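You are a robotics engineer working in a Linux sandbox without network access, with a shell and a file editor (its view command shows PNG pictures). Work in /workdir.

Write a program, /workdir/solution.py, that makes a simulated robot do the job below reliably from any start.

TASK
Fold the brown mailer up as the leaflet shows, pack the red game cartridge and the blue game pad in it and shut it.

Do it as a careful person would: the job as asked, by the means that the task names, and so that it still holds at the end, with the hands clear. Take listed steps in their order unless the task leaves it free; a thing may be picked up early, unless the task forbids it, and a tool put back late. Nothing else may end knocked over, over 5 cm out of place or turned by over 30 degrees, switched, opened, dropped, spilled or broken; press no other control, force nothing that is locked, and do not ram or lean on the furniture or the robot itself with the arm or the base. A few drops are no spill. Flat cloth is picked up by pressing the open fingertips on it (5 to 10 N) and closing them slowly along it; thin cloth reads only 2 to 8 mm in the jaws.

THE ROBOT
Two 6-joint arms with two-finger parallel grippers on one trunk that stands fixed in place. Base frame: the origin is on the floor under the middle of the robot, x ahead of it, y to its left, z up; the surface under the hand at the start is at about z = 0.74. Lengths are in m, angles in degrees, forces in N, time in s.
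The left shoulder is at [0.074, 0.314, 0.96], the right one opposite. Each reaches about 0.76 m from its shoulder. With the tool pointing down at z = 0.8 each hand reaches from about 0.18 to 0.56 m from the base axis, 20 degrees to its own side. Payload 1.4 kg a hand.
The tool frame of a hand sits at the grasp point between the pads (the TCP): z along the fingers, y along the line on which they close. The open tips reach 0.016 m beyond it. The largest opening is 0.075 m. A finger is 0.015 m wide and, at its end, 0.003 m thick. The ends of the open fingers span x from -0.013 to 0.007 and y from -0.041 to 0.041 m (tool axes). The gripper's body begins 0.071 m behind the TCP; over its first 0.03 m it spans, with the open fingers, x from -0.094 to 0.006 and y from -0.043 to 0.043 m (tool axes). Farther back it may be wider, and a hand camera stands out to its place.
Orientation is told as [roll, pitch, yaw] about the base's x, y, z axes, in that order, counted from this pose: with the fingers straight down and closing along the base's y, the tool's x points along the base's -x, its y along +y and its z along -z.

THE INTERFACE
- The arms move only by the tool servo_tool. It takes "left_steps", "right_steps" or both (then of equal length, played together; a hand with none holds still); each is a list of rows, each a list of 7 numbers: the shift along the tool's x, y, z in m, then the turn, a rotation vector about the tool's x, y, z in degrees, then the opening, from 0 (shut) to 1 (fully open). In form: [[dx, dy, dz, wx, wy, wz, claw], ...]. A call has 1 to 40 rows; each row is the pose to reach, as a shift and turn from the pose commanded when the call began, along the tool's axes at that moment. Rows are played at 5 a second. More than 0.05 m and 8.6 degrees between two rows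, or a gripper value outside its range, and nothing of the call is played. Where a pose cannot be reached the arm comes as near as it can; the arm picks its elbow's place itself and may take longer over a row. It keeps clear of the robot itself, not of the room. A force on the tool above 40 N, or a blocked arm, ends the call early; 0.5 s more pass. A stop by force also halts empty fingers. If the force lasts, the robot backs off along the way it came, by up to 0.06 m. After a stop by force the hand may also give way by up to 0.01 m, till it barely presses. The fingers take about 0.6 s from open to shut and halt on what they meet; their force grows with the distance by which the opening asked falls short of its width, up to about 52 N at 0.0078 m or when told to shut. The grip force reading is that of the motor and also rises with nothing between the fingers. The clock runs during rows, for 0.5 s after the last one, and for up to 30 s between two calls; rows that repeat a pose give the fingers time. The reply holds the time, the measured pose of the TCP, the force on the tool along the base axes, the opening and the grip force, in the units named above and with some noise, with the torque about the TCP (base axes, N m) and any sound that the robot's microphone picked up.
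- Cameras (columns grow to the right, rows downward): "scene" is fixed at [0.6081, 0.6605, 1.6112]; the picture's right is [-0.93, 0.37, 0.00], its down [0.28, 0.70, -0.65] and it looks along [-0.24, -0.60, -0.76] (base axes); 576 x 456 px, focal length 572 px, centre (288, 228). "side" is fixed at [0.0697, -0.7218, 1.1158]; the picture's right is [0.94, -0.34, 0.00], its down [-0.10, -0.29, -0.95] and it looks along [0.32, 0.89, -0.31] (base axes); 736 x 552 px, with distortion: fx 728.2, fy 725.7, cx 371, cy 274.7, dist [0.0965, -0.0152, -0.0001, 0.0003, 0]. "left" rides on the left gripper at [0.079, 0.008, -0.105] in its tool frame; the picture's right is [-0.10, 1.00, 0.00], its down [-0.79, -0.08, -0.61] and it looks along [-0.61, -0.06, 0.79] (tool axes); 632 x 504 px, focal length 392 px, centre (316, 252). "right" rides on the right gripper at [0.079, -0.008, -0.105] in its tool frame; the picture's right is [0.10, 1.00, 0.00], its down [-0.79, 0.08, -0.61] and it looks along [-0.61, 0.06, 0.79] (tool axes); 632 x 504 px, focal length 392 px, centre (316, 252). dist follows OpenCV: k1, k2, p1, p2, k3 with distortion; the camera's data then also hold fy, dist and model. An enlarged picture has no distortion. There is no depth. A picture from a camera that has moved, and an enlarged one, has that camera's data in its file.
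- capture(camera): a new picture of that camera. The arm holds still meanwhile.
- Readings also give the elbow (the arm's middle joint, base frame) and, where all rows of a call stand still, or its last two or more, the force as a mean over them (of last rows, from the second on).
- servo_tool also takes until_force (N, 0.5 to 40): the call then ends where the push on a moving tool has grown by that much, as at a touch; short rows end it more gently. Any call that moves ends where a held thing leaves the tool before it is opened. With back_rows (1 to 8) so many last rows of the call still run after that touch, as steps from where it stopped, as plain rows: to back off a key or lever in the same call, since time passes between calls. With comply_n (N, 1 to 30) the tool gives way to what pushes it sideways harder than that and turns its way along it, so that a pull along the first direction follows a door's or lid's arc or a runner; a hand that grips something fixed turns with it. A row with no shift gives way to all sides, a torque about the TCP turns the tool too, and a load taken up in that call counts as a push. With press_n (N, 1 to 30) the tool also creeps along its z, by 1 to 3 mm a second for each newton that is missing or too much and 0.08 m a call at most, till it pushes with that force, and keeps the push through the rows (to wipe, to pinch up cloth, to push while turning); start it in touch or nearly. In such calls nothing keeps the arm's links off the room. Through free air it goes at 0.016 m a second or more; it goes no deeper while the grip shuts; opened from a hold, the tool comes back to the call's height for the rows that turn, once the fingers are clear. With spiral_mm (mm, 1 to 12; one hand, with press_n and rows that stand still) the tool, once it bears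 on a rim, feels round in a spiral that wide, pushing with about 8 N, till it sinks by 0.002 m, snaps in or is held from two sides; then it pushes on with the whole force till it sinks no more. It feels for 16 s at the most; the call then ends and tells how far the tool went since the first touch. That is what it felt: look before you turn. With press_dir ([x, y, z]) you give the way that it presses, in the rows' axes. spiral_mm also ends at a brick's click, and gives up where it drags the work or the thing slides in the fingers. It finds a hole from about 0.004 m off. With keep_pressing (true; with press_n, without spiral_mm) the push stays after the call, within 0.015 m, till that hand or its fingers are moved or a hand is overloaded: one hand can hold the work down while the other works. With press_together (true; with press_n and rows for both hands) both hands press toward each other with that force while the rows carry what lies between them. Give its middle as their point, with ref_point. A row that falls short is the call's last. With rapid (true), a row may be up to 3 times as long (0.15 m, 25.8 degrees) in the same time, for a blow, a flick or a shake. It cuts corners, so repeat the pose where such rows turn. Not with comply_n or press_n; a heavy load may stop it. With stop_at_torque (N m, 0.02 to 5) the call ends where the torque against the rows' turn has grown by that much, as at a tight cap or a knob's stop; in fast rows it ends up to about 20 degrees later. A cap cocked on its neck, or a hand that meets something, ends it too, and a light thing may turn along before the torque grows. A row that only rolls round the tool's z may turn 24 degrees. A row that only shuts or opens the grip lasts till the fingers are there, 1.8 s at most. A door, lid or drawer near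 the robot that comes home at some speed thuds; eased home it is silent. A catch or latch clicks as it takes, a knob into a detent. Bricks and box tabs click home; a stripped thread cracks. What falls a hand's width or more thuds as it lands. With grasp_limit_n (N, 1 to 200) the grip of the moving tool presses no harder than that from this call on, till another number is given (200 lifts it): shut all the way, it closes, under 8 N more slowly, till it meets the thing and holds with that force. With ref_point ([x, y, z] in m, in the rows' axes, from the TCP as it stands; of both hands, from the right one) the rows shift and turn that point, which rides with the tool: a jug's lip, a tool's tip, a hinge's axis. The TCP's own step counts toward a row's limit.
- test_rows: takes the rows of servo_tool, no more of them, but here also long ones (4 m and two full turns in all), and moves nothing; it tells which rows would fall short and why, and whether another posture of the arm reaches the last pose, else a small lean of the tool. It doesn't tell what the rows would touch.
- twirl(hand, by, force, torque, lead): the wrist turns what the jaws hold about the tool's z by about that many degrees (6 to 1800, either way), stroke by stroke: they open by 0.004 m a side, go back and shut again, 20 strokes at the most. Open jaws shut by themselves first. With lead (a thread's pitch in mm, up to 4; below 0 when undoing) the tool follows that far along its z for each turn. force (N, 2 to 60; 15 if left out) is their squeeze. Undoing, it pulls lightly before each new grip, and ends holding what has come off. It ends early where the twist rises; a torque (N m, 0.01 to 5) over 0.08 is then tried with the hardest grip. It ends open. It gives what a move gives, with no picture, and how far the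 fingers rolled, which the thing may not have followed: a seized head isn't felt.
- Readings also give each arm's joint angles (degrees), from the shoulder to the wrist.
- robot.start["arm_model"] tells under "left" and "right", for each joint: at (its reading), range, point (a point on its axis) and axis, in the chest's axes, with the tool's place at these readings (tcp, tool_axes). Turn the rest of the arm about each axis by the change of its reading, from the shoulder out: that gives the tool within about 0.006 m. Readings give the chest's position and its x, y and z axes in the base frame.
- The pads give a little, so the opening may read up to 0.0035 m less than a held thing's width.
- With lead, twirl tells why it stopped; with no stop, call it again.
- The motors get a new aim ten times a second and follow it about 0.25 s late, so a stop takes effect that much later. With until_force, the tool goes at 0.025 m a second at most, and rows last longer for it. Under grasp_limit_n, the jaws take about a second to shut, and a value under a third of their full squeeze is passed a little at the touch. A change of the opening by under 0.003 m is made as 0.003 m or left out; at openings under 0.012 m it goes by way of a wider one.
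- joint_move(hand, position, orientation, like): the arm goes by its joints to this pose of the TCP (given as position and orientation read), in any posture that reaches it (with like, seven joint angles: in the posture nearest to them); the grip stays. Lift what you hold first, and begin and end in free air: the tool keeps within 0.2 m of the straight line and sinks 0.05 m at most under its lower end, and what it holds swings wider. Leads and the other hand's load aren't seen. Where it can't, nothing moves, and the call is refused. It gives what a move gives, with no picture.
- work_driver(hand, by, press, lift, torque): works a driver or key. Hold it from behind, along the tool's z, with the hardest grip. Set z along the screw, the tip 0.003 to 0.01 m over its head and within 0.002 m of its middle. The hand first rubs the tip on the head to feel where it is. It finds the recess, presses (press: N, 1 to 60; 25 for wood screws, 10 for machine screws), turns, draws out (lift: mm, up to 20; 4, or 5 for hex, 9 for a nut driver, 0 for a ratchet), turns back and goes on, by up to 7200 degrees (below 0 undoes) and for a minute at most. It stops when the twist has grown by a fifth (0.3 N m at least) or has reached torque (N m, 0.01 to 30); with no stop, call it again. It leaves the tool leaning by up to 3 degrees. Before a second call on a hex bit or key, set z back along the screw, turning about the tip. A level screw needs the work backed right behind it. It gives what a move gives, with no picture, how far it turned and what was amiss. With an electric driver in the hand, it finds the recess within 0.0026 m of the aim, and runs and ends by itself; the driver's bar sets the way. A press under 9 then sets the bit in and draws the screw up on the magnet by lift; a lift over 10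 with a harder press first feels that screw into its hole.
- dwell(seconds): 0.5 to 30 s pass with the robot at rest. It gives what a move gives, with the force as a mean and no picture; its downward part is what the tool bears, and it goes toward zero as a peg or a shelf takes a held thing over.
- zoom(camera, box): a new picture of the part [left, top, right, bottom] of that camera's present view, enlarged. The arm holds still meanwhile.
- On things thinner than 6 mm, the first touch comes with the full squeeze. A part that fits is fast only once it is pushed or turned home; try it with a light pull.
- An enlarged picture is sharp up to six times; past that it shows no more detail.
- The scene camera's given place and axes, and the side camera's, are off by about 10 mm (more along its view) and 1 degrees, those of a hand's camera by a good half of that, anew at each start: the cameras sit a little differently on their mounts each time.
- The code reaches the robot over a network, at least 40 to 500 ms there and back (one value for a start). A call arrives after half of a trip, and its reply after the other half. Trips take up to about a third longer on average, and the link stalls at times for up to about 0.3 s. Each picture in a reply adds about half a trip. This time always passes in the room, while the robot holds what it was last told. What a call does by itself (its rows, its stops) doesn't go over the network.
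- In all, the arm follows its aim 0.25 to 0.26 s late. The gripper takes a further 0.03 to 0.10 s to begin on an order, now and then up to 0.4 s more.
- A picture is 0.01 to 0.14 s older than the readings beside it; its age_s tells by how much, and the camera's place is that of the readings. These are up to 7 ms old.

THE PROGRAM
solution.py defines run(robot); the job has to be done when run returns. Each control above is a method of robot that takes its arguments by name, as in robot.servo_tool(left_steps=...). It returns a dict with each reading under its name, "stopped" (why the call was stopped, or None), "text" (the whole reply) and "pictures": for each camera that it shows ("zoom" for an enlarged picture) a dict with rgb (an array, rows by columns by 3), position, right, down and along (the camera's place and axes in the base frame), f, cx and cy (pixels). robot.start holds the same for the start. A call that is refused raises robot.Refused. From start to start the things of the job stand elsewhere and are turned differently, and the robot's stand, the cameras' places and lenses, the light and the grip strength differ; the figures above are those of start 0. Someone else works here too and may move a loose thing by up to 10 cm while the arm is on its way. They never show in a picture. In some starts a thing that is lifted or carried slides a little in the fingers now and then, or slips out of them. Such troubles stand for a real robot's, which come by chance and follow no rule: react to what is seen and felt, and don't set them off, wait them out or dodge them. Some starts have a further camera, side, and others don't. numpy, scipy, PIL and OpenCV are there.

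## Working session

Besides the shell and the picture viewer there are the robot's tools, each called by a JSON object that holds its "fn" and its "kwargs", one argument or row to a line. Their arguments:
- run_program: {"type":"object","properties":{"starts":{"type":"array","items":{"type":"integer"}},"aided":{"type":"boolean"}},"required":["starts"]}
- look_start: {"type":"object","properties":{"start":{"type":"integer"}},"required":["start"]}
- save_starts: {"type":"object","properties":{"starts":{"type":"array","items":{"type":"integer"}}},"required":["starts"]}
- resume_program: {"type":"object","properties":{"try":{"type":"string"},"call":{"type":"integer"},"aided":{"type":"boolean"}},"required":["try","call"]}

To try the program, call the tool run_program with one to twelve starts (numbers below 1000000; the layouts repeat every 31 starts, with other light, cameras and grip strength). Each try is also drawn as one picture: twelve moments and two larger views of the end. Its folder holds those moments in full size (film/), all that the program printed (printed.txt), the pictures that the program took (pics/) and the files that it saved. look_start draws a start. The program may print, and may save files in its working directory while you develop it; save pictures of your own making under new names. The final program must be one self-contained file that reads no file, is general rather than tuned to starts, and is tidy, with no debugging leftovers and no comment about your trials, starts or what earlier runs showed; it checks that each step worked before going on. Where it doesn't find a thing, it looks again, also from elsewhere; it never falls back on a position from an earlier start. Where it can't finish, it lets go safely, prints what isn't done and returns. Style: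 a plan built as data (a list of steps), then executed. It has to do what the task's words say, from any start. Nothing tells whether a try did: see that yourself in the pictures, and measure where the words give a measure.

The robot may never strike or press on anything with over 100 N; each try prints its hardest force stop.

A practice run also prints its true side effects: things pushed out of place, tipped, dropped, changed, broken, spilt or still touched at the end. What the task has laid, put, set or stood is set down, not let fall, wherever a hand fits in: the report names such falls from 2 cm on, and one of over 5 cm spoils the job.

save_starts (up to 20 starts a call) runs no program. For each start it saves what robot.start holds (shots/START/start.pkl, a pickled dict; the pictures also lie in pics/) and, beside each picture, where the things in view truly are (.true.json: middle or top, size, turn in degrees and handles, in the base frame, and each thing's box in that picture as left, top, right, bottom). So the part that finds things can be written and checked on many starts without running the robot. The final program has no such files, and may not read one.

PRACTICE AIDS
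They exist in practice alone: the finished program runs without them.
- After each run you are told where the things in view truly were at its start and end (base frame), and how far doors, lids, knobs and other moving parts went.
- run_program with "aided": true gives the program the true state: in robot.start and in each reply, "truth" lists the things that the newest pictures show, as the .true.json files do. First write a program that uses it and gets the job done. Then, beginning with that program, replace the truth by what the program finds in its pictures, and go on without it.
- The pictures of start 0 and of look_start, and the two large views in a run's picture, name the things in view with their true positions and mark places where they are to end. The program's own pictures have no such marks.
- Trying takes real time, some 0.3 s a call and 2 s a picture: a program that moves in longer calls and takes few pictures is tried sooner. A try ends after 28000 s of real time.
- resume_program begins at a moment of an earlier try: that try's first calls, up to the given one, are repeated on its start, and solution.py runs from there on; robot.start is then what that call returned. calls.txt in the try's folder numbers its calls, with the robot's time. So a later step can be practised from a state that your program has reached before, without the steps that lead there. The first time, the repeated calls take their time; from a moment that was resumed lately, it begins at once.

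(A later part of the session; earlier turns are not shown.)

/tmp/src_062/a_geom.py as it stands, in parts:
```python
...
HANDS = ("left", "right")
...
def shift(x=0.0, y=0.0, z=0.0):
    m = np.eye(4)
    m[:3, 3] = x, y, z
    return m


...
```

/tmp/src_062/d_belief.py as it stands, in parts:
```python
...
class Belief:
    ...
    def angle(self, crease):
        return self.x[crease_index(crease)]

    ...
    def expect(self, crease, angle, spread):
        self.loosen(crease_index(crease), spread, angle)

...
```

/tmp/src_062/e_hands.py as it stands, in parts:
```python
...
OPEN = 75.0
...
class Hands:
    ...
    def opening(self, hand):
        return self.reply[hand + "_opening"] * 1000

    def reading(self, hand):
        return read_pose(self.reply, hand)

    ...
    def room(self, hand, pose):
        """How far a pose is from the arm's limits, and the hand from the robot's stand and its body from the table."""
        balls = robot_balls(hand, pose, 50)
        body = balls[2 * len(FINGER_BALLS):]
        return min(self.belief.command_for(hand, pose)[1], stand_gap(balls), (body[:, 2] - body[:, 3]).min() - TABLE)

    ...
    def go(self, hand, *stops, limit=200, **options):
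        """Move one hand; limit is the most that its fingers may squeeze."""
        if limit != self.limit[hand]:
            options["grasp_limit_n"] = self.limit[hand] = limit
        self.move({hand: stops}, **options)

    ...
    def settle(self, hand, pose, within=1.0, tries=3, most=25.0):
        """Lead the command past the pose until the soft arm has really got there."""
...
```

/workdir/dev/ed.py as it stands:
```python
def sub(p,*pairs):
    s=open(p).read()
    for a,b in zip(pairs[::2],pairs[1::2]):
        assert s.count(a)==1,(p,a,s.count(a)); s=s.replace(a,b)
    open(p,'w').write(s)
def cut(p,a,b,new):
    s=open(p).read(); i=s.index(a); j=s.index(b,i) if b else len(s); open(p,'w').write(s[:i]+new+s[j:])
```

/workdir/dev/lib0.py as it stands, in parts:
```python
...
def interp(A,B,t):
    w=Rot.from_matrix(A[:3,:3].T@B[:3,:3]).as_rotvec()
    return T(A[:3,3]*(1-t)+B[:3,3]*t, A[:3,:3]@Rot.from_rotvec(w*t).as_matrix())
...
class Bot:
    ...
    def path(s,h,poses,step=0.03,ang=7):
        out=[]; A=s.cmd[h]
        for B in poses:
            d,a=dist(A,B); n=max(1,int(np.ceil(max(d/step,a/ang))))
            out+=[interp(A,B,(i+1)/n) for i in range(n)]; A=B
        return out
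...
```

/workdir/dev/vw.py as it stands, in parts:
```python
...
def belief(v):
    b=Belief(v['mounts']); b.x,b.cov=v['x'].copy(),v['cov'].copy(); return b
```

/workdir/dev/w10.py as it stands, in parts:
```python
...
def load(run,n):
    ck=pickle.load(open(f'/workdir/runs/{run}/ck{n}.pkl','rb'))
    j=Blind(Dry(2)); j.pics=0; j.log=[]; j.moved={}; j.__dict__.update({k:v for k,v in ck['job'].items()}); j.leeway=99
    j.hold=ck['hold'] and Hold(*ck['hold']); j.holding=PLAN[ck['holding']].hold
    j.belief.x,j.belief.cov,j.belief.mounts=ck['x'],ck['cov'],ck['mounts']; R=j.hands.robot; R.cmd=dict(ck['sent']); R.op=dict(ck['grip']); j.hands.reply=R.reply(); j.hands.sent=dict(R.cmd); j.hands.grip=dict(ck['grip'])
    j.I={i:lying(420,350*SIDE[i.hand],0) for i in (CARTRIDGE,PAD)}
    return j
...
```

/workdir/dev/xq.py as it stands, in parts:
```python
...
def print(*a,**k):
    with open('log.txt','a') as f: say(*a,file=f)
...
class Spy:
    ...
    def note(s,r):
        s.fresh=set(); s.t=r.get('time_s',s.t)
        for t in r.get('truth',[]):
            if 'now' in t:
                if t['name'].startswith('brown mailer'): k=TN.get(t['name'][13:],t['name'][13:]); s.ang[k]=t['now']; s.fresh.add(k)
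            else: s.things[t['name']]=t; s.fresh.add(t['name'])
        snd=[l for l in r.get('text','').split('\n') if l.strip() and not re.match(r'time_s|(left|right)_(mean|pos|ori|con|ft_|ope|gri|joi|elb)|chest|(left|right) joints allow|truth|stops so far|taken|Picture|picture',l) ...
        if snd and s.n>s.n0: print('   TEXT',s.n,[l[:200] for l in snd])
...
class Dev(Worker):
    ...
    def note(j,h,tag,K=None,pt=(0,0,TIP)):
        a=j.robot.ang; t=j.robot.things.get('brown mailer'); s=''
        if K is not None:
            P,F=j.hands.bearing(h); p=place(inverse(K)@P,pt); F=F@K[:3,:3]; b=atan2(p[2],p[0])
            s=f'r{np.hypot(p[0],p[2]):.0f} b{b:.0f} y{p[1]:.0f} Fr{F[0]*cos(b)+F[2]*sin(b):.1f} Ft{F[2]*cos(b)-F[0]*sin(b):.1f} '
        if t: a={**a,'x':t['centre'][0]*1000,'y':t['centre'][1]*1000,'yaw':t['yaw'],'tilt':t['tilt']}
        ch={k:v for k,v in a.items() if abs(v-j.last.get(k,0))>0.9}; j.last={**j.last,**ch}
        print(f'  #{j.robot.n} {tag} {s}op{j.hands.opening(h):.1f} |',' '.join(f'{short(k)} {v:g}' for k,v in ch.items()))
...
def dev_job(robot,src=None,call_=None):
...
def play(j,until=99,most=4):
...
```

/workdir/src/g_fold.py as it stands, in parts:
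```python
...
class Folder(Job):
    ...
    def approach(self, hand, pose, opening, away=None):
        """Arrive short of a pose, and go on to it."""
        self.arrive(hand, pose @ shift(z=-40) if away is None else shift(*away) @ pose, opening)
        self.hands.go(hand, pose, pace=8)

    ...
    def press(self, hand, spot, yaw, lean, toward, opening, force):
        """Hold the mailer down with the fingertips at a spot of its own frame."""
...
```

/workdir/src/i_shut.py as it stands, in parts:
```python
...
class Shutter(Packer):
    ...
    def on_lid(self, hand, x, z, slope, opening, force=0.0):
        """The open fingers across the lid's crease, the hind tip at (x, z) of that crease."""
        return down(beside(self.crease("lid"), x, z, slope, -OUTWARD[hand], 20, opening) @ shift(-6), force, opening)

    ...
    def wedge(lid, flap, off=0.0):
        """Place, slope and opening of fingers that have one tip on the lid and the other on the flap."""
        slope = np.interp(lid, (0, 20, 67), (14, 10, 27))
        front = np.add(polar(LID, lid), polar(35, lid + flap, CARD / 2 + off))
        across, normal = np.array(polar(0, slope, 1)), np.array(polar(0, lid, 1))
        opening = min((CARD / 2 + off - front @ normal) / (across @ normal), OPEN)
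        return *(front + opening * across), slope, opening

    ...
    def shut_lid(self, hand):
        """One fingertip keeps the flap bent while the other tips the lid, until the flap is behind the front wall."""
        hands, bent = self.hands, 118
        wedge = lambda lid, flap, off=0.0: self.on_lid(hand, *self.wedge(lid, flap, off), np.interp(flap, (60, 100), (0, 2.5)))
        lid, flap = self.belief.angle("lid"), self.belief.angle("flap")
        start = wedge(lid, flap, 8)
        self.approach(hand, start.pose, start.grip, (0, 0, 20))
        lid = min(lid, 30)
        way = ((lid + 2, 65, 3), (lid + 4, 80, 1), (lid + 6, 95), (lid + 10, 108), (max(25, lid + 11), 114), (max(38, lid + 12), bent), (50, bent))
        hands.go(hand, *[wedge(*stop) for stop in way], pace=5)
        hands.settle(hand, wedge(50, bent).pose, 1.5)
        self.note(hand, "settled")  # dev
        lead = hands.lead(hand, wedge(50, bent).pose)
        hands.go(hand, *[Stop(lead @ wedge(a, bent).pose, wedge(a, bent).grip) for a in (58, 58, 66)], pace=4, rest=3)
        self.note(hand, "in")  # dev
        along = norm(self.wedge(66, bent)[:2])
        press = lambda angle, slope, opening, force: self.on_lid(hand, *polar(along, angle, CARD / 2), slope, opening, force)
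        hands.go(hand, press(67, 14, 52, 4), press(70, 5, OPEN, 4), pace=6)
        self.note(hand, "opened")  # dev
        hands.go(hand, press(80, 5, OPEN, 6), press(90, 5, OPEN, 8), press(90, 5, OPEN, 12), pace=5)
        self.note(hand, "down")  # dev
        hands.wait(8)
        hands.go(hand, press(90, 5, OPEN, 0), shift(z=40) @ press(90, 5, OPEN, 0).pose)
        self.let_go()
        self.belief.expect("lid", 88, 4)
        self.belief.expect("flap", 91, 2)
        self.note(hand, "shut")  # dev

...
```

```bash
cd /workdir; cat runs/066_start125/log.txt | sed 's/array//g; s/  */ /g' | cut -c1-150
```

```text
 see#440 r q0.97 d[0.9 0. 0.1] e[ 7.6 -3. -0.5]
 #445 backs [-0. 55.8 33.5] op0.0 | Lbacear 89.4 Lwaltop 86.9 Linnwal 92.4 Loutwal 89.5 Lwin 98.7 Lfroear 89.4 bac 89.3 fro 89.4 fla 60.2 Rbacear 89.4
 see#449 l q1.0 d[-1. -0.3 -0.1] e[ 7.6 -3.3 -0.6]
 #451 bad in op44.5 | bac 91.3 lid 39.1 fla 99 x 389 y -8 yaw -82
 #453 bad down op74.5 | bac 89.5 lid 70.3 fro 90.7 fla 89.5 Rwaltop 91.2 Rinnwal 88.1 x 401 y 3 yaw -93
 #457 bad op74.9 | lid 35.7 fla 102.4 x 403 y -7 yaw -98 til 7
 see#459 l q0.0 d[0. 0. 0.] e[-77.4 -27.3 70.4] lid 88>88~4.0(32.1)! fla 91>91~2.0(74.5)!
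 see#459 l q0.56 d[0. 0. 0.] e[ 5. -25.1 -13.6] lid 88>88~4.0(32.1)! fla 91>91~2.0(74.5)!
 see#461 l q0.1 d[0. 0. 0.] e[-77.4 -27.3 70.4] lid 88>88~5.7(34.6)! fla 91>91~4.5(61.7)!
 see#461 l q0.94 d[-4.4 -2.5 -4.7] e[ 6.3 -0.5 2.1] lid 88>33~2.5(34.6) fla 91>91~3.4(61.7)! POSE!
 see#463 l q0.67 d[ 0.7 -2.7 -1.2] e[ 6.9 -3.2 0.9] lid 33>30~1.3(34.6) fla 91>91~2.2(61.6)! Lwaltop 90>92~3.9(86.4)!
 see#465 l q0.73 d[ 0. 0.3 -0.1] e[ 7. -2.8 0.9] lid 30>28~1.2(34.6)! fla 91>78~1.8(61.6)! Rwin 94>95~0.8(93.8) Lwaltop 92>93~3.6(86.4)! Lwin 96>99~1.
shut the lid: the lid stands at 30 degrees
 see#471 l q0.89 d[ 0.9 -1.4 -1. ] e[ 7.8 -4.2 -0.1] lid 28>33~1.3(34.6) Lwaltop 93>93~4.3(86.4)!
 see#473 l q0.8 d[1.1 0.9 0.1] e[ 8.9 -3.3 -0.1] lid 33>34~1.0(34.6) Lwaltop 93>92~4.0(86.4)!
 see#475 l q0.81 d[ 0.1 0.1 -0. ] e[ 9. -3.2 -0.1] lid 34>34~0.9(34.6) fla 62>60~0.8(61.6) Rwin 95>94~0.7(93.8) Lwaltop 92>93~3.9(86.4)! Lwin 99>100~0
 see#478 r q0.96 d[-0. -0.4 0. ] e[ 9. -3.6 -0.1] Lwaltop 93>93~3.9(86.4)!
 #482 backs [-0.5 56.4 33.5] op0.0 | lid 34.6 fla 61.6 x 469 y 25 yaw -156 til 0
shut the lid: the left hand cannot reach [454. 68. 923.]
 see#487 l q0.89 d[-0.8 -0.8 -0.3] e[ 8.2 -4.3 -0.3] lid 34>34~1.2(34.6) Lwaltop 93>93~4.6(86.4)!
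 see#489 l q0.81 d[0.4 0.9 0.1] e[ 8.6 -3.4 -0.2] lid 34>34~1.0(34.6) Lwaltop 93>92~4.1(86.4)!
 see#491 l q0.8 d[ 0.1 -0. -0. ] e[ 8.7 -3.4 -0.3] lid 34>35~0.9(34.6) fla 62>60~0.8(61.6) Rwin 95>94~0.6(93.8) Lwaltop 92>92~3.9(86.4)! Lwin 99>100~0
 see#495 r q0.96 d[ 0.2 -0.2 0.1] e[ 8.9 -3.7 -0.2] Lwaltop 92>93~4.0(86.4)!
 #498 backs [-0.2 56.1 32.4] op0.0 | y 26
shut the lid: the left hand cannot reach [454. 67. 923.]
 see#503 l q1.0 d[-1.1 -1.2 -0.3] e[ 7.9 -5.9 -0.5] lid 35>34~1.4(34.6) Rinnwal 84>83~3.3(88.4)! Lwaltop 93>93~4.5(86.4)!
 see#505 l q0.86 d[0.3 0.8 0. ] e[ 8.1 -5.2 -0.5] lid 34>34~1.1(34.6) Rinnwal 83>83~3.3(88.4)! Lwaltop 93>93~4.4(86.4)!
 see#507 l q0.79 d[-0.2 -0.1 -0. ] e[ 7.9 -5.3 -0.5] lid 34>35~1.0(34.6) fla 62>60~0.8(61.6) Rinnwal 83>83~3.3(88.4)! Rwin 94>94~0.7(93.8) Lwaltop 93>
 see#511 r q0.96 d[0.8 0.2 0.1] e[ 8.7 -5.1 -0.4] Rinnwal 83>81~2.4(88.4)! Lwaltop 93>93~4.3(86.4)!
 #515 backs [ 0.5 56.3 32.6] op0.0 | 
shut the lid: the left hand cannot reach [454. 66. 924.]
END FAILED shut the lid: Trouble('the left hand cannot reach [454. 66. 924.]') 21 [ 469. 26. -156.] Lbacear 89? Lwaltop 86 Linnwal 93 Loutwal 90 Lwin 
```

```bash
cd /workdir && python3 - <<'E'
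import sys; sys.path.insert(0,'dev')
from ed import *
sub('src/i_shut.py','''        hands.go(hand, press(90, 5, OPEN, 0), shift(z=40) @ press(90, 5, OPEN, 0).pose)
''','''        above = [shift(z=z) @ press(90, 5, OPEN, 0).pose for z in (0, 40, 60, 80, 100, 115)]
        hands.go(hand, *[pose for pose in above if hands.room(hand, pose) > 2])
''')
sub('dev/y6.py','''        hands.go(hand, press(90, 5, OPEN, 0), shift(z=40) @ press(90, 5, OPEN, 0).pose)
''','''        above = [shift(z=z) @ press(90, 5, OPEN, 0).pose for z in (0, 40, 60, 80, 100, 115)]
        print([round(hands.room(hand,p)) for p in above])
        hands.go(hand, *[pose for pose in above if hands.room(hand, pose) > 2])
''')
E
python3 dev/mk.py xq.py y6.py
```

```text
2162 lines
```

{"fn": "resume_program", "kwargs": {
  "try": "062_start125",
  "call": 436,
  "aided": true
}}

```text
start 125: the program ran to its end; ended at 1329 s after 167 calls; force stops 0; side effects: none; picture: runs/067_start125/film.png
truly, at the start (base frame, m): brown mailer middle [0.4, 0.013, 0.741], turned -31.0 degrees; red game cartridge middle [0.45, 0.408, 0.748], turned -113.0 degrees; brown mailer inside top [0.402, 0.016, 0.743], turned -31.0 degrees; blue game pad middle [0.408, -0.226, 0.748], turned 160.0 degrees; brown mailer left back ear middle [0.352, 0.13, 0.741], turned to 0.0 degrees (shut 90.0, open 0.0); brown mailer left wall top middle [0.275, 0.086, 0.741], turned to -0.0 degrees (shut 90.0, open 0.0); brown mailer left inner wall middle [0.248, 0.102, 0.741], turned to -0.0 degrees (shut 90.0, open 0.0); brown mailer left outer wall middle [0.303, 0.07, 0.741], turned to -0.0 degrees (shut 90.0, open 0.0); brown mailer left lid wing middle [0.398, 0.193, 0.741], turned to 0.0 degrees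 (shut 90.0, open 0.0); brown mailer left front ear middle [0.274, -0.002, 0.741], turned to -0.0 degrees (shut 90.0, open 0.0); brown mailer back wall middle [0.44, 0.08, 0.741], turned to -0.0 degrees (shut 90.0, open 0.0); brown mailer lid middle [0.478, 0.146, 0.741], turned to -0.0 degrees (shut 90.0, open 0.0); brown mailer front wall middle [0.36, -0.054, 0.741], turned to 0.0 degrees (shut 90.0, open 0.0); brown mailer tuck flap middle [0.515, 0.208, 0.741], turned to -0.0 degrees (shut 90.0, open 0.0); brown mailer right back ear middle [0.526, 0.027, 0.741], turned to 0.0 degrees (shut 90.0, open 0.0); brown mailer right lid wing middle [0.558, 0.098, 0.741], turned to 0.0 degrees (shut 90.0, open 0.0)
truly, at the end (base frame, m): brown mailer middle [0.445, -0.005, 0.741], turned -142.0 degrees; red game cartridge middle [0.446, -0.019, 0.751], turned 130.0 degrees; brown mailer inside top [0.448, -0.008, 0.743], turned -142.0 degrees; blue game pad middle [0.444, -0.005, 0.767], turned 130.0 degrees; brown mailer back wall middle [0.475, -0.043, 0.771], turned to 91.1 degrees (shut 90.0, open 0.0); brown mailer tuck flap middle [0.413, 0.037, 0.848], turned to 52.8 degrees (shut 90.0, open 0.0); brown mailer right wall top middle [0.382, -0.054, 0.799], turned to 92.0 degrees (shut 90.0, open 0.0); brown mailer right lid wing middle [0.388, -0.046, 0.81], turned to 93.6 degrees (shut 90.0, open 0.0); brown mailer right inner wall middle [0.385, -0.052, 0.771], turned to 87.3 degrees (shut 90.0, open 0.0); brown mailer right outer wall middle [0.38, -0.057, 0.771], turned to 89.5 degrees (shut 90.0, open 0.0); brown mailer lid middle [0.451, -0.012, 0.827], turned to 52.9 degrees (shut 90.0, open 0.0); brown mailer left lid wing middle [0.498, 0.04, 0.81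], turned to 98.3 degrees (shut 90.0, open 0.0); brown mailer left wall top middle [0.509, 0.044, 0.8], turned to 86.7 degrees (shut 90.0, open 0.0); brown mailer front wall middle [0.415, 0.033, 0.77], turned to 90.8 degrees (shut 90.0, open 0.0); brown mailer left inner wall middle [0.506, 0.042, 0.772], turned to 92.6 degrees (shut 90.0, open 0.0); brown mailer left front ear middle [0.492, 0.066, 0.769], turned to 89.4 degrees (shut 90.0, open 0.0)
truly, parts that move: brown mailer left back ear turns from 90 (shut) to 0 (open) degrees: 0 at the start, 0 to 89.4 on the way, 89.4 at the end; brown mailer left wall top turns from 90 (shut) to 0 (open) degrees: -0 at the start, -0 to 86.9 on the way, 86.7 at the end; brown mailer left inner wall turns from 90 (shut) to 0 (open) degrees: -0 at the start, -0 to 92.6 on the way, 92.6 at the end; brown mailer left outer wall turns from 90 (shut) to 0 (open) degrees: -0 at the start, -0 to 89.5 on the way, 89.5 at the end; brown mailer left lid wing turns from 90 (shut) to 0 (open) degrees: 0 at the start, 0 to 98.8 on the way, 98.3 at the end; brown mailer left front ear turns from 90 (shut) to 0 (open) degrees: -0 at the start, -0 to 89.4 on the way, 89.4 at the end; brown mailer back wall turns from 90 (shut) to 0 (open) degrees: -0 at the start, -0 to 91.3 on the way, 91.1 at the end; brown mailer lid turns from 90 (shut) to 0 (open) degrees: -0 at the start, -0.7 to 86.4 on the way, 52.9 at the end
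FAILED shut the lid: Trouble('the lid stands at 52 degrees') 21
```

```bash
cd /workdir; cat runs/067_start125/log.txt | sed 's/array//g; s/  */ /g' | cut -c1-130
```

```text
 see#440 r q0.97 d[0.7 0.2 0.1] e[ 7.4 -2.9 -0.5]
 #444 backs [-0.6 57. 34.6] op0.0 | Lbacear 89.4 Lwaltop 86.9 Linnwal 92.4 Loutwal 89.5 Lwin 98.8 Lfroear 89.4 bac 89.3 fro 89.3 f
 see#447 l q1.0 d[-0.3 -0.4 -0.2] e[ 7.2 -3.3 -0.7]
 #449 bad in op44.5 | bac 91.3 lid 39 fla 107.5 x 389 y -5 yaw -83
 #451 bad down op74.2 | bac 89 lid 75.1 fla 100.1 x 399 y 1 yaw -86
[57, 49, 45, 41, 37, 34]
 #455 bad op75.0 | lid 36 fla 63.2 x 389 y 0 yaw -87
 see#457 l q0.64 d[0. 0. 0.] e[ -7.8 -13.3 11.3] lid 88>88~4.0(48.3)! fla 91>91~2.0(65.1)!
 see#459 l q0.5 d[0. 0. 0.] e[ -9.8 -12.3 11.3] lid 88>88~5.7(45.1)! fla 91>91~4.5(63.2)!
 see#464 l q0.12 d[0. 0. 0.] e[ 29.9 -63. -163.8] lid 88>88~5.7(45.1)! fla 91>91~4.5(63.2)!
 see#464 l q0.31 d[0. 0. 0.] e[ 18.4 -47. -168.6] lid 88>88~5.7(45.1)! fla 91>91~4.5(63.2)!
 see#468 l q0.69 d[10. -3.6 0.4] e[ 7.2 -3.4 -1. ] lid 88>87~1.6(45.1)! fla 91>91~4.2(63.2)!
 see#470 l q0.82 d[-0.2 -0.5 0. ] e[ 7. -3.9 -0.9] lid 87>46~0.9(45.1) fla 91>91~3.6(63.2)!
 see#472 l q0.38 d[0. 0. 0.] e[11. 1.1 -4.9] lid 46>46~0.9(43.9) fla 91>91~3.6(61.9)!
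 see#472 l q0.11 d[0. 0. 0.] e[ 76.8 -48.5 26.3] lid 46>46~0.9(43.9) fla 91>91~3.6(61.9)!
 see#474 l q0.89 d[-2.3 -3.2 3.9] e[ 7.7 -2. -1.1] lid 46>78~1.6(35.9)! fla 91>92~1.1(55.2)!
 see#476 l q0.39 d[0. 0. 0.] e[ 0.7 -5. 4.9] lid 78>78~1.6(47.4)! fla 92>92~1.1(65.2)! Rwin 92>92~4.6(93.7) Lwin 97>97~4.1(98.4)
 see#476 l q0.99 d[-1.3 0.8 0. ] e[ 8.9 -2.8 -1.1] lid 78>46~0.7(47.4) fla 92>69~1.3(65.2) Rwin 92>92~3.0(93.7) Lwin 97>101~1.0(98
shut the lid: the lid stands at 78 degrees
 see#481 l q0.99 d[-0.6 -1.3 0. ] e[ 8.4 -4.1 -1.1] lid 46>44~0.9(45.1)
 see#483 l q0.98 d[-0.2 0.7 -0.1] e[ 8.2 -3.4 -1.2] lid 44>43~0.7(45.1)
 see#485 l q0.82 d[ 0.1 -0.1 0. ] e[ 8.2 -3.5 -1.1] lid 43>43~0.6(45.1) fla 65>64~0.9(63.2) Rwin 93>94~0.7(93.7) Lwin 99>99~0.8(98
 see#490 r q1.0 d[0.2 0.1 0.1] e[ 8.5 -3.4 -1. ]
 #494 backs [ 0. 56.2 32.4] op0.0 | lid 45 x 406 y 8 yaw -99
 see#497 l q1.0 d[-0.8 -0.2 -0.3] e[ 7.7 -3.6 -1.3]
 #502 settled op36.3 | lid 62.5 fla 95.9 x 414 y 5 yaw -98
 #503 in op42.8 | bac 90.8 lid 73.2 fro 91.3 fla 89.1 x 420 y 1 yaw -97
 #504 opened op75.0 | lid 74.5 fla 62.9 x 415 y 5
 #505 down op74.9 | lid 86 fla 45.6 x 414 yaw -98
 #509 shut op75.0 | lid 52.8 fla 52.7 x 412 yaw -97
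 see#511 l q0.76 d[ 3.7 -2.2 0.5] e[ 5.3 -2.9 -2.8] lid 88>46~1.0(52.8)! fla 91>91~1.9(52.7)!
 see#513 l q0.62 d[0. 0. 0.] e[ 5.3 -2.9 -2.8] lid 46>46~1.0(52.8)! fla 91>91~1.9(52.7)!
 see#515 l q0.36 d[0. 0. 0.] e[ 5.3 -2.9 -2.8] lid 46>46~4.1(52.8)! fla 91>91~4.4(52.7)!
 see#515 l q0.52 d[0. 0. 0.] e[-2.7 -2.6 2. ] lid 46>46~4.1(52.8)! fla 91>91~4.4(52.7)!
 see#522 l q0.78 d[12.5 -1.9 -0.5] e[ 6.3 -3.8 -1.1] lid 46>45~2.5(52.8)! fla 91>90~4.1(52.7)!
 see#524 l q0.8 d[ 0.4 -0.1 -0.1] e[ 6.8 -3.9 -1.2] lid 45>51~0.9(52.8) fla 90>89~3.8(52.7)!
 see#526 l q0.97 d[0.4 0. 0. ] e[ 7.2 -3.9 -1.2] lid 51>51~0.7(52.8) fla 89>57~1.2(52.7) Rwin 94>95~3.0(93.7) Lwin 100>97~0.8(98.4
shut the lid: the lid stands at 51 degrees
 see#529 l q1.0 d[-0.9 -1.6 -0.1] e[ 6.3 -5.5 -1.2] lid 51>50~0.8(52.8)
 see#531 l q0.98 d[0.9 1.3 0.2] e[ 7.3 -4.2 -1. ] lid 50>51~0.6(52.8)
 see#533 l q0.85 d[0.1 0.2 0. ] e[ 7.4 -4. -1. ] lid 51>51~0.6(52.8) fla 56>56~0.8(52.7) Rwin 96>95~1.0(93.7) Lwin 98>98~1.1(98.4)
 see#537 r q1.0 d[-0.2 -0.2 -0. ] e[ 7.2 -4.2 -1.1] fla 63>63~5.0(52.7)!
 #541 backs [-0.4 56. 34.9] op0.0 | 
 see#544 l q1.0 d[-1.4 -0.9 -0.1] e[ 5.7 -5.2 -1.1] fla 63>59~3.5(52.7)!
 #549 settled op36.3 | lid 66 fla 94 x 417 y 3 yaw -96 til 2
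 #550 in op42.9 | lid 73.3 fla 88.6 x 423 y -3 yaw -93 til 0
 #551 opened op75.0 | lid 78.4 fla 62.9 x 416 y 2 yaw -95
 #552 down op74.9 | lid 86 fla 45.3
 #556 shut op75.0 | lid 52.9 fla 53.2 x 415 y 1
 see#558 l q0.64 d[0. 0. 0.] e[ 2.7 -1.2 -3.1] lid 88>88~4.0(52.9)! fla 91>91~2.0(53.2)!
 see#560 l q0.05 d[0. 0. 0.] e[-24.3 1.8 42.9] lid 88>88~5.7(54.6)! fla 91>91~4.5(61.6)!
 see#560 l q0.86 d[ 0.9 1.8 -1.2] e[ 7.2 -3.4 -0.3] lid 88>53~1.3(54.6) fla 91>91~3.1(61.6)!
 see#562 l q0.84 d[-0.4 -0.5 -0. ] e[ 6.8 -5. -0.3] lid 53>52~0.9(52.9) fla 91>90~3.0(61.6)!
 see#564 l q1.0 d[ 0.1 -0.2 -0.1] e[ 6.9 -5.2 -0.4] lid 52>52~0.6(52.9) fla 90>62~1.1(61.6) Rwin 95>95~3.0(93.6) Lwin 99>97~1.2(98
shut the lid: the lid stands at 52 degrees
 see#570 l q0.98 d[ 0. -0.8 -0.1] e[ 6.9 -6. -0.5] lid 52>52~0.8(52.9)
 see#572 l q1.0 d[-0.2 -0.1 -0.2] e[ 6.7 -6.1 -0.7] lid 52>52~0.7(52.9)
 see#574 l q1.0 d[0.2 0.3 0. ] e[ 6.9 -5.8 -0.7] lid 52>52~0.6(52.9) fla 63>63~0.8(61.6) Rwin 95>93~1.6(93.6) Lwin 98>98~0.9(98.3)
 see#579 r q0.96 d[0.7 0.3 0.1] e[ 7.6 -5.5 -0.5]
 #582 backs [-0.2 56.3 33.5] op0.0 | fla 61.6 x 442 y -1 yaw -141
 see#585 l q1.0 d[-1. 0. -0.] e[ 6.6 -5.4 -0.6]
 #590 settled op38.9 | lid 67.4 fla 83.4 x 449 y -9 yaw -142 til 2
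 #591 in op42.1 | lid 78.3 fla 82.2 x 451 y -12 til 0
 #592 opened op75.0 | lid 77.1 fla 62.9 x 448 y -7
 #593 down op74.9 | lid 86 fla 45.6 x 447
 #597 shut op75.0 | lid 52.9 fla 52.8 x 445 y -5
 see#599 l q0.89 d[ 2.2 -1.6 -0.3] e[ 5.8 -3. 0.1] lid 88>52~0.9(52.9) fla 91>91~1.8(52.8)!
 see#601 l q0.81 d[ 0.2 -0.3 -0.1] e[ 6. -3.3 0.1] lid 52>52~0.7(52.9) fla 91>91~1.8(52.8)!
 see#603 l q0.92 d[ 0.5 -0.2 -0.1] e[ 6.5 -3.5 -0.1] lid 52>52~0.7(52.9) fla 91>57~1.3(52.8) Rwin 92>92~3.0(93.6) Lwin 98>98~1.3(9
shut the lid: the lid stands at 52 degrees
END FAILED shut the lid: Trouble('the lid stands at 52 degrees') 21 [ 445. -5. -142.] Lbacear 89? Lwaltop 87 Linnwal 93 Loutwal 90
```

```bash
cd /workdir && python3 - <<'E'
import sys; sys.path.insert(0,'dev')
from ed import *
cut('src/i_shut.py','''        lid = min(lid, 30)
''','''        hands.settle(hand, wedge(50, bent).pose, 1.5)''','''        for_open_lid, for_tipped_lid = (2, 4, 6, 10, 25, 38, 50), (50, 46, 39, 32, 30, 38, 50)
        lids = [np.interp(lid, (0, 50), ends) for ends in zip(for_open_lid, for_tipped_lid)]
        hands.go(hand, *map(wedge, lids, (65, 80, 95, 108, 114, bent, bent), (3, 1, 0, 0, 0, 0, 0)), pace=5)
''')
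E
cat > dev/y7.py <<'E'
from xq import *
def run(robot):
    j=dev_job(robot,'062_start125',436); j.teach=False
    v=pickle.load(open('/workdir/runs/067_start125/view533.pkl','rb')); j.belief.x,j.belief.cov=v['x'].copy(),v['cov'].copy()
    j.robot.n=j.robot.n0=533; h=j.hands; h.reply=robot.start; h.sent={k:h.reading(k) for k in HANDS}; h.adrift=set(HANDS); h.grip={k:min(h.opening(k),OPEN) for k in HANDS}
    j.belief.expect('flap',55,3); j.patience=1
    go=h.go
    def slow(hand,*stops,**o):
        if len(stops)==7 and o.get('pace')==5:
            for s in stops: go(hand,s,rest=0,**o); j.note(hand,'way')
        else: go(hand,*stops,**o)
    h.go=slow
    play(j)
E
python3 dev/mk.py xq.py y7.py; sed -n '532,534p' runs/067_start125/calls.txt
```

```text
2151 lines
532 1156.2 s servo_tool
533 1156.3 s capture
534 1161.4 s servo_tool
```

{"fn": "resume_program", "kwargs": {
  "try": "067_start125",
  "call": 533,
  "aided": true
}}

```text
start 125: the program ran to its end; ended at 1236 s after 39 calls; force stops 0; side effects: none; picture: runs/068_start125/film.png
truly, at the start (base frame, m): brown mailer middle [0.4, 0.013, 0.741], turned -31.0 degrees; red game cartridge middle [0.45, 0.408, 0.748], turned -113.0 degrees; brown mailer inside top [0.402, 0.016, 0.743], turned -31.0 degrees; blue game pad middle [0.408, -0.226, 0.748], turned 160.0 degrees; brown mailer left back ear middle [0.352, 0.13, 0.741], turned to 0.0 degrees (shut 90.0, open 0.0); brown mailer left wall top middle [0.275, 0.086, 0.741], turned to -0.0 degrees (shut 90.0, open 0.0); brown mailer left inner wall middle [0.248, 0.102, 0.741], turned to -0.0 degrees (shut 90.0, open 0.0); brown mailer left outer wall middle [0.303, 0.07, 0.741], turned to -0.0 degrees (shut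 90.0, open 0.0); brown mailer left lid wing middle [0.398, 0.193, 0.741], turned to 0.0 degrees (shut 90.0, open 0.0); brown mailer left front ear middle [0.274, -0.002, 0.741], turned to -0.0 degrees (shut 90.0, open 0.0); brown mailer back wall middle [0.44, 0.08, 0.741], turned to -0.0 degrees (shut 90.0, open 0.0); brown mailer lid middle [0.478, 0.146, 0.741], turned to -0.0 degrees (shut 90.0, open 0.0); brown mailer front wall middle [0.36, -0.054, 0.741], turned to 0.0 degrees (shut 90.0, open 0.0); brown mailer tuck flap middle [0.515, 0.208, 0.741], turned to -0.0 degrees (shut 90.0, open 0.0); brown mailer right back ear middle [0.526, 0.027, 0.741], turned to 0.0 degrees (shut 90.0, open 0.0); brown mailer right lid wing middle [0.558, 0.098, 0.741], turned to 0.0 degrees (shut 90.0, open 0.0)
truly, at the end (base frame, m): brown mailer middle [0.442, -0.001, 0.741], turned -141.0 degrees; red game cartridge middle [0.443, -0.014, 0.751], turned 130.0 degrees; brown mailer inside top [0.444, -0.004, 0.743], turned -141.0 degrees; blue game pad middle [0.441, 0.0, 0.767], turned 131.0 degrees; brown mailer back wall middle [0.472, -0.038, 0.771], turned to 90.9 degrees (shut 90.0, open 0.0); brown mailer lid middle [0.448, -0.008, 0.827], turned to 53.0 degrees (shut 90.0, open 0.0); brown mailer right back ear middle [0.397, -0.072, 0.769], turned to 89.4 degrees (shut 90.0, open 0.0); brown mailer tuck flap middle [0.41, 0.039, 0.844], turned to 63.1 degrees (shut 90.0, open 0.0); brown mailer right lid wing middle [0.385, -0.043, 0.811], turned to 93.6 degrees (shut 90.0, open 0.0); brown mailer right inner wall middle [0.382, -0.048, 0.771], turned to 87.4 degrees (shut 90.0, open 0.0); brown mailer right wall top middle [0.379, -0.051, 0.799], turned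 to 91.9 degrees (shut 90.0, open 0.0); brown mailer right outer wall middle [0.377, -0.053, 0.771], turned to 89.5 degrees (shut 90.0, open 0.0); brown mailer left lid wing middle [0.494, 0.045, 0.811], turned to 98.4 degrees (shut 90.0, open 0.0); brown mailer left inner wall middle [0.502, 0.047, 0.772], turned to 92.6 degrees (shut 90.0, open 0.0); brown mailer left wall top middle [0.505, 0.05, 0.8], turned to 86.7 degrees (shut 90.0, open 0.0); brown mailer left outer wall middle [0.507, 0.052, 0.771], turned to 89.5 degrees (shut 90.0, open 0.0)
truly, parts that move: brown mailer left back ear turns from 90 (shut) to 0 (open) degrees: 0 at the start, 0 to 0 on the way, 0 at the end; brown mailer left wall top turns from 90 (shut) to 0 (open) degrees: -0 at the start, -0 to 86.9 on the way, 86.7 at the end; brown mailer left inner wall turns from 90 (shut) to 0 (open) degrees: -0 at the start, -0 to 92.6 on the way, 92.6 at the end; brown mailer left outer wall turns from 90 (shut) to 0 (open) degrees: -0 at the start, -0 to 89.5 on the way, 89.5 at the end; brown mailer left lid wing turns from 90 (shut) to 0 (open) degrees: 0 at the start, 0 to 98.8 on the way, 98.4 at the end; brown mailer left front ear turns from 90 (shut) to 0 (open) degrees: -0 at the start, -0 to 89.4 on the way, 89.4 at the end; brown mailer back wall turns from 90 (shut) to 0 (open) degrees: -0 at the start, -0 to 91.3 on the way, 90.9 at the end; brown mailer lid turns from 90 (shut) to 0 (open) degrees: -0 at the start, -0.7 to 86.4 on the way, 53 at the end
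FAILED shut the lid: Trouble('the lid stands at 52 degrees') 21
```

```bash
cd /workdir; cat runs/068_start125/log.txt | sed 's/array//g; s/  */ /g' | cut -c1-130
```

```text
 see#539 r q1.0 d[-0.2 -0.1 -0. ] e[ 7.1 -4.3 -1.1]
 #543 backs [-0.3 56.2 34.8] op0.0 | Lbacear 89.4 Lwaltop 86.7 Linnwal 92.5 Loutwal 89.5 Lwin 98.4 Lfroear 89.4 bac 91.1 lid 52.6 
 see#546 l q1.0 d[-0.4 -0.1 -0.3] e[ 7.6 -4.5 -1.3]
 #548 way op38.0 | fla 55.1
 #549 way op41.0 | lid 53.7 fla 64.3 yaw -98
 #550 way op41.1 | fla 69.2
 #551 way op38.2 | fla 73.4 x 412 y 6
 #552 way op35.3 | fla 78.3
 #553 way op35.3 | lid 62.1 fla 80.4 x 413
 #554 way op37.7 | lid 72.5 fla 77.9
 #557 settled op38.0 | bac 90.1 lid 65.8 fla 92.9 x 417 y 3 yaw -96 til 1
 #558 in op41.3 | lid 73.4 fla 88.5 x 423 y -2 yaw -93 til 0
 #559 opened op74.7 | bac 91.2 lid 78.3 fla 62.8 x 417 y 1 yaw -95
 #560 down op74.6 | lid 86.1 fla 45.2 y 2
 #564 shut op74.7 | lid 52.9 fla 53 x 416
 see#566 l q0.61 d[0. 0. 0.] e[ 2.6 -1.5 -3.3] lid 88>88~4.0(52.9)! fla 91>91~2.0(53.0)!
 see#568 l q0.12 d[0. 0. 0.] e[-23.4 1.5 42.7] lid 88>88~5.7(53.7)! fla 91>91~4.5(63.2)!
 see#568 l q0.85 d[ 2.4 0.4 -2.7] e[ 7.2 -3.4 -0.8] lid 88>53~1.4(53.7) fla 91>91~3.2(63.2)!
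 see#570 l q0.84 d[-0.3 -0.1 -0. ] e[ 6.9 -3.4 -0.8] lid 53>52~0.9(53.0) fla 91>90~3.1(63.1)!
 see#572 l q0.98 d[ 0.5 -0.1 -0. ] e[ 7.4 -3.5 -0.8] lid 52>52~0.7(53.0) fla 90>63~0.9(63.1) Rwin 96>99~1.0(93.6)! Lwin 98>98~3.0(
shut the lid: the lid stands at 52 degrees
END FAILED shut the lid: Trouble('the lid stands at 52 degrees') 21 [ 442. -1. -141.] Lbacear 89? Lwaltop 87 Linnwal 93 Loutwal 90
```

```bash
cd /workdir && python3 - <<'E'
import sys; sys.path.insert(0,'dev')
from ed import *
cut('src/i_shut.py','''        wedge = lambda lid, flap, off=0.0:''','''        hands.settle(hand, wedge(50, bent).pose, 1.5)''','''        lid, flap = self.belief.angle("lid"), self.belief.angle("flap")
        weight = np.interp(lid, (0, 40), (2.5, 0))
        wedge = lambda lid, flap, off=0.0: self.on_lid(hand, *self.wedge(lid, flap, off), np.interp(flap, (60, 100), (0, weight)))
        start = wedge(lid, flap, 8)
        self.approach(hand, start.pose, start.grip, (0, 0, 20))
        from_upright, from_tipped = (2, 4, 6, 10, 25, 38, 50), (54, 54, 52, 50, 48, 48, 50)
        lids = [np.interp(lid, (0, 52), ends) for ends in zip(from_upright, from_tipped)]
        hands.go(hand, *map(wedge, lids, (65, 80, 95, 108, 114, bent, bent), (3, 1, 0, 0, 0, 0, 0)), pace=5)
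''')
E
python3 dev/mk.py xq.py y7.py
```

```text
2152 lines
```

{"fn": "resume_program", "kwargs": {
  "try": "067_start125",
  "call": 533,
  "aided": true
}}

```text
start 125: the program ran to its end; ended at 1230 s after 39 calls; force stops 0; side effects: none; picture: runs/069_start125/film.png
truly, at the start (base frame, m): brown mailer middle [0.4, 0.013, 0.741], turned -31.0 degrees; red game cartridge middle [0.45, 0.408, 0.748], turned -113.0 degrees; brown mailer inside top [0.402, 0.016, 0.743], turned -31.0 degrees; blue game pad middle [0.408, -0.226, 0.748], turned 160.0 degrees; brown mailer left back ear middle [0.352, 0.13, 0.741], turned to 0.0 degrees (shut 90.0, open 0.0); brown mailer left wall top middle [0.275, 0.086, 0.741], turned to -0.0 degrees (shut 90.0, open 0.0); brown mailer left inner wall middle [0.248, 0.102, 0.741], turned to -0.0 degrees (shut 90.0, open 0.0); brown mailer left outer wall middle [0.303, 0.07, 0.741], turned to -0.0 degrees (shut 90.0, open 0.0); brown mailer left lid wing middle [0.398, 0.193, 0.741], turned to 0.0 degrees (shut 90.0, open 0.0); brown mailer left front ear middle [0.274, -0.002, 0.741], turned to -0.0 degrees (shut 90.0, open 0.0); brown mailer back wall middle [0.44, 0.08, 0.741], turned to -0.0 degrees (shut 90.0, open 0.0); brown mailer lid middle [0.478, 0.146, 0.741], turned to -0.0 degrees (shut 90.0, open 0.0); brown mailer front wall middle [0.36, -0.054, 0.741], turned to 0.0 degrees (shut 90.0, open 0.0); brown mailer tuck flap middle [0.515, 0.208, 0.741], turned to -0.0 degrees (shut 90.0, open 0.0); brown mailer right back ear middle [0.526, 0.027, 0.741], turned to 0.0 degrees (shut 90.0, open 0.0); brown mailer right lid wing middle [0.558, 0.098, 0.741], turned to 0.0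 degrees (shut 90.0, open 0.0)
truly, at the end (base frame, m): brown mailer middle [0.416, 0.007, 0.741], turned -98.0 degrees; brown mailer inside top [0.42, 0.006, 0.743], turned -98.0 degrees; blue game pad middle [0.416, 0.007, 0.767], turned 173.0 degrees; brown mailer back wall middle [0.464, 0.0, 0.771], turned to 91.1 degrees (shut 90.0, open 0.0); brown mailer right wall top middle [0.406, -0.073, 0.799], turned to 91.9 degrees (shut 90.0, open 0.0); brown mailer right lid wing middle [0.404, -0.063, 0.81], turned to 93.6 degrees (shut 90.0, open 0.0); brown mailer tuck flap middle [0.364, 0.014, 0.847], turned to 54.0 degrees (shut 90.0, open 0.0); brown mailer right outer wall middle [0.405, -0.076, 0.771], turned to 89.5 degrees (shut 90.0, open 0.0); brown mailer lid middle [0.426, 0.005, 0.827], turned to 52.8 degrees (shut 90.0, open 0.0); brown mailer left lid wing middle [0.423, 0.075, 0.811], turned to 98.4 degrees (shut 90.0, open 0.0); brown mailer left wall top middle [0.427, 0.086, 0.8], turned to 86.7 degrees (shut 90.0, open 0.0); brown mailer front wall middle [0.368, 0.013, 0.77], turned to 90.9 degrees (shut 90.0, open 0.0); brown mailer left inner wall middle [0.427, 0.082, 0.772], turned to 92.6 degrees (shut 90.0, open 0.0); brown mailer left outer wall middle [0.428, 0.089, 0.771], turned to 89.5 degrees (shut 90.0, open 0.0); leaflet middle [0.788, -0.076, 0.873], turned -93.0 degrees
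truly, parts that move: brown mailer left back ear turns from 90 (shut) to 0 (open) degrees: 0 at the start, 0 to 0 on the way, 0 at the end; brown mailer left wall top turns from 90 (shut) to 0 (open) degrees: -0 at the start, -0 to 86.7 on the way, 86.7 at the end; brown mailer left inner wall turns from 90 (shut) to 0 (open) degrees: -0 at the start, -0 to 92.6 on the way, 92.6 at the end; brown mailer left outer wall turns from 90 (shut) to 0 (open) degrees: -0 at the start, -0 to 89.5 on the way, 89.5 at the end; brown mailer left lid wing turns from 90 (shut) to 0 (open) degrees: 0 at the start, 0 to 98.4 on the way, 98.4 at the end; brown mailer left front ear turns from 90 (shut) to 0 (open) degrees: -0 at the start, -0 to 89.4 on the way, 89.4 at the end; brown mailer back wall turns from 90 (shut) to 0 (open) degrees: -0 at the start, -0 to 91.3 on the way, 91.1 at the end; brown mailer lid turns from 90 (shut) to 0 (open) degrees: -0 at the start, -0 to 86.4 on the way, 52.8 at the end
FAILED shut the lid: Trouble('the lid stands at 50 degrees') 21
```

```bash
cd /workdir; cat runs/069_start125/log.txt | sed 's/array//g; s/  */ /g' | cut -c1-110
```

```text
 see#539 r q1.0 d[-0.4 -0.3 -0. ] e[ 6.9 -4.5 -1.1]
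 #543 backs [ 1. 55.4 32.3] op0.0 | Lbacear 89.4 Lwaltop 86.7 Linnwal 92.5 Loutwal 89.5 Lwin 98.4 Lfroear 89.4
 see#548 l q1.0 d[0.3 0.1 0. ] e[ 8.3 -4.4 -1.1]
 #550 way op41.0 | fla 58.7
 #551 way op41.0 | lid 57 fla 67.6
 #552 way op41.1 | lid 59.4 fla 75.9
 #553 way op41.1 | fla 82.9
 #554 way op38.3 | bac 90.1 fla 84.9 x 412
 #555 way op37.8 | lid 60.6 fla 89.3
 #556 way op37.8 | lid 62.4
 #559 settled op38.0 | fla 96.4 x 417 yaw -98 til 1
 #560 in op41.3 | lid 72.8 fla 89.6 x 424 y 2 yaw -97 til 0
 #561 opened op74.7 | bac 91.2 lid 78.1 fla 62.9 x 418 y 7 yaw -98
 #562 down op74.6 | lid 86 fla 45.8
 #566 shut op74.7 | lid 52.8 fla 54 x 416
 see#568 l q0.8 d[ 2.2 1.7 -0.2] e[ 5.4 -4.8 -0.2] lid 88>51~0.9(52.8) fla 91>91~2.0(54.0)!
 see#570 l q0.83 d[0.8 1. 0.1] e[ 6.2 -3.8 -0.2] lid 51>50~0.7(52.8) fla 91>91~1.9(54.0)!
 see#572 l q0.93 d[ 0.5 0.1 -0.2] e[ 6.7 -3.6 -0.3] lid 50>50~0.6(52.8) fla 91>59~1.1(54.0) Rwin 96>95~3.0(93.
shut the lid: the lid stands at 50 degrees
END FAILED shut the lid: Trouble('the lid stands at 50 degrees') 21 [416. 7. -98.] Lbacear 89? Lwaltop 87 Linn
```

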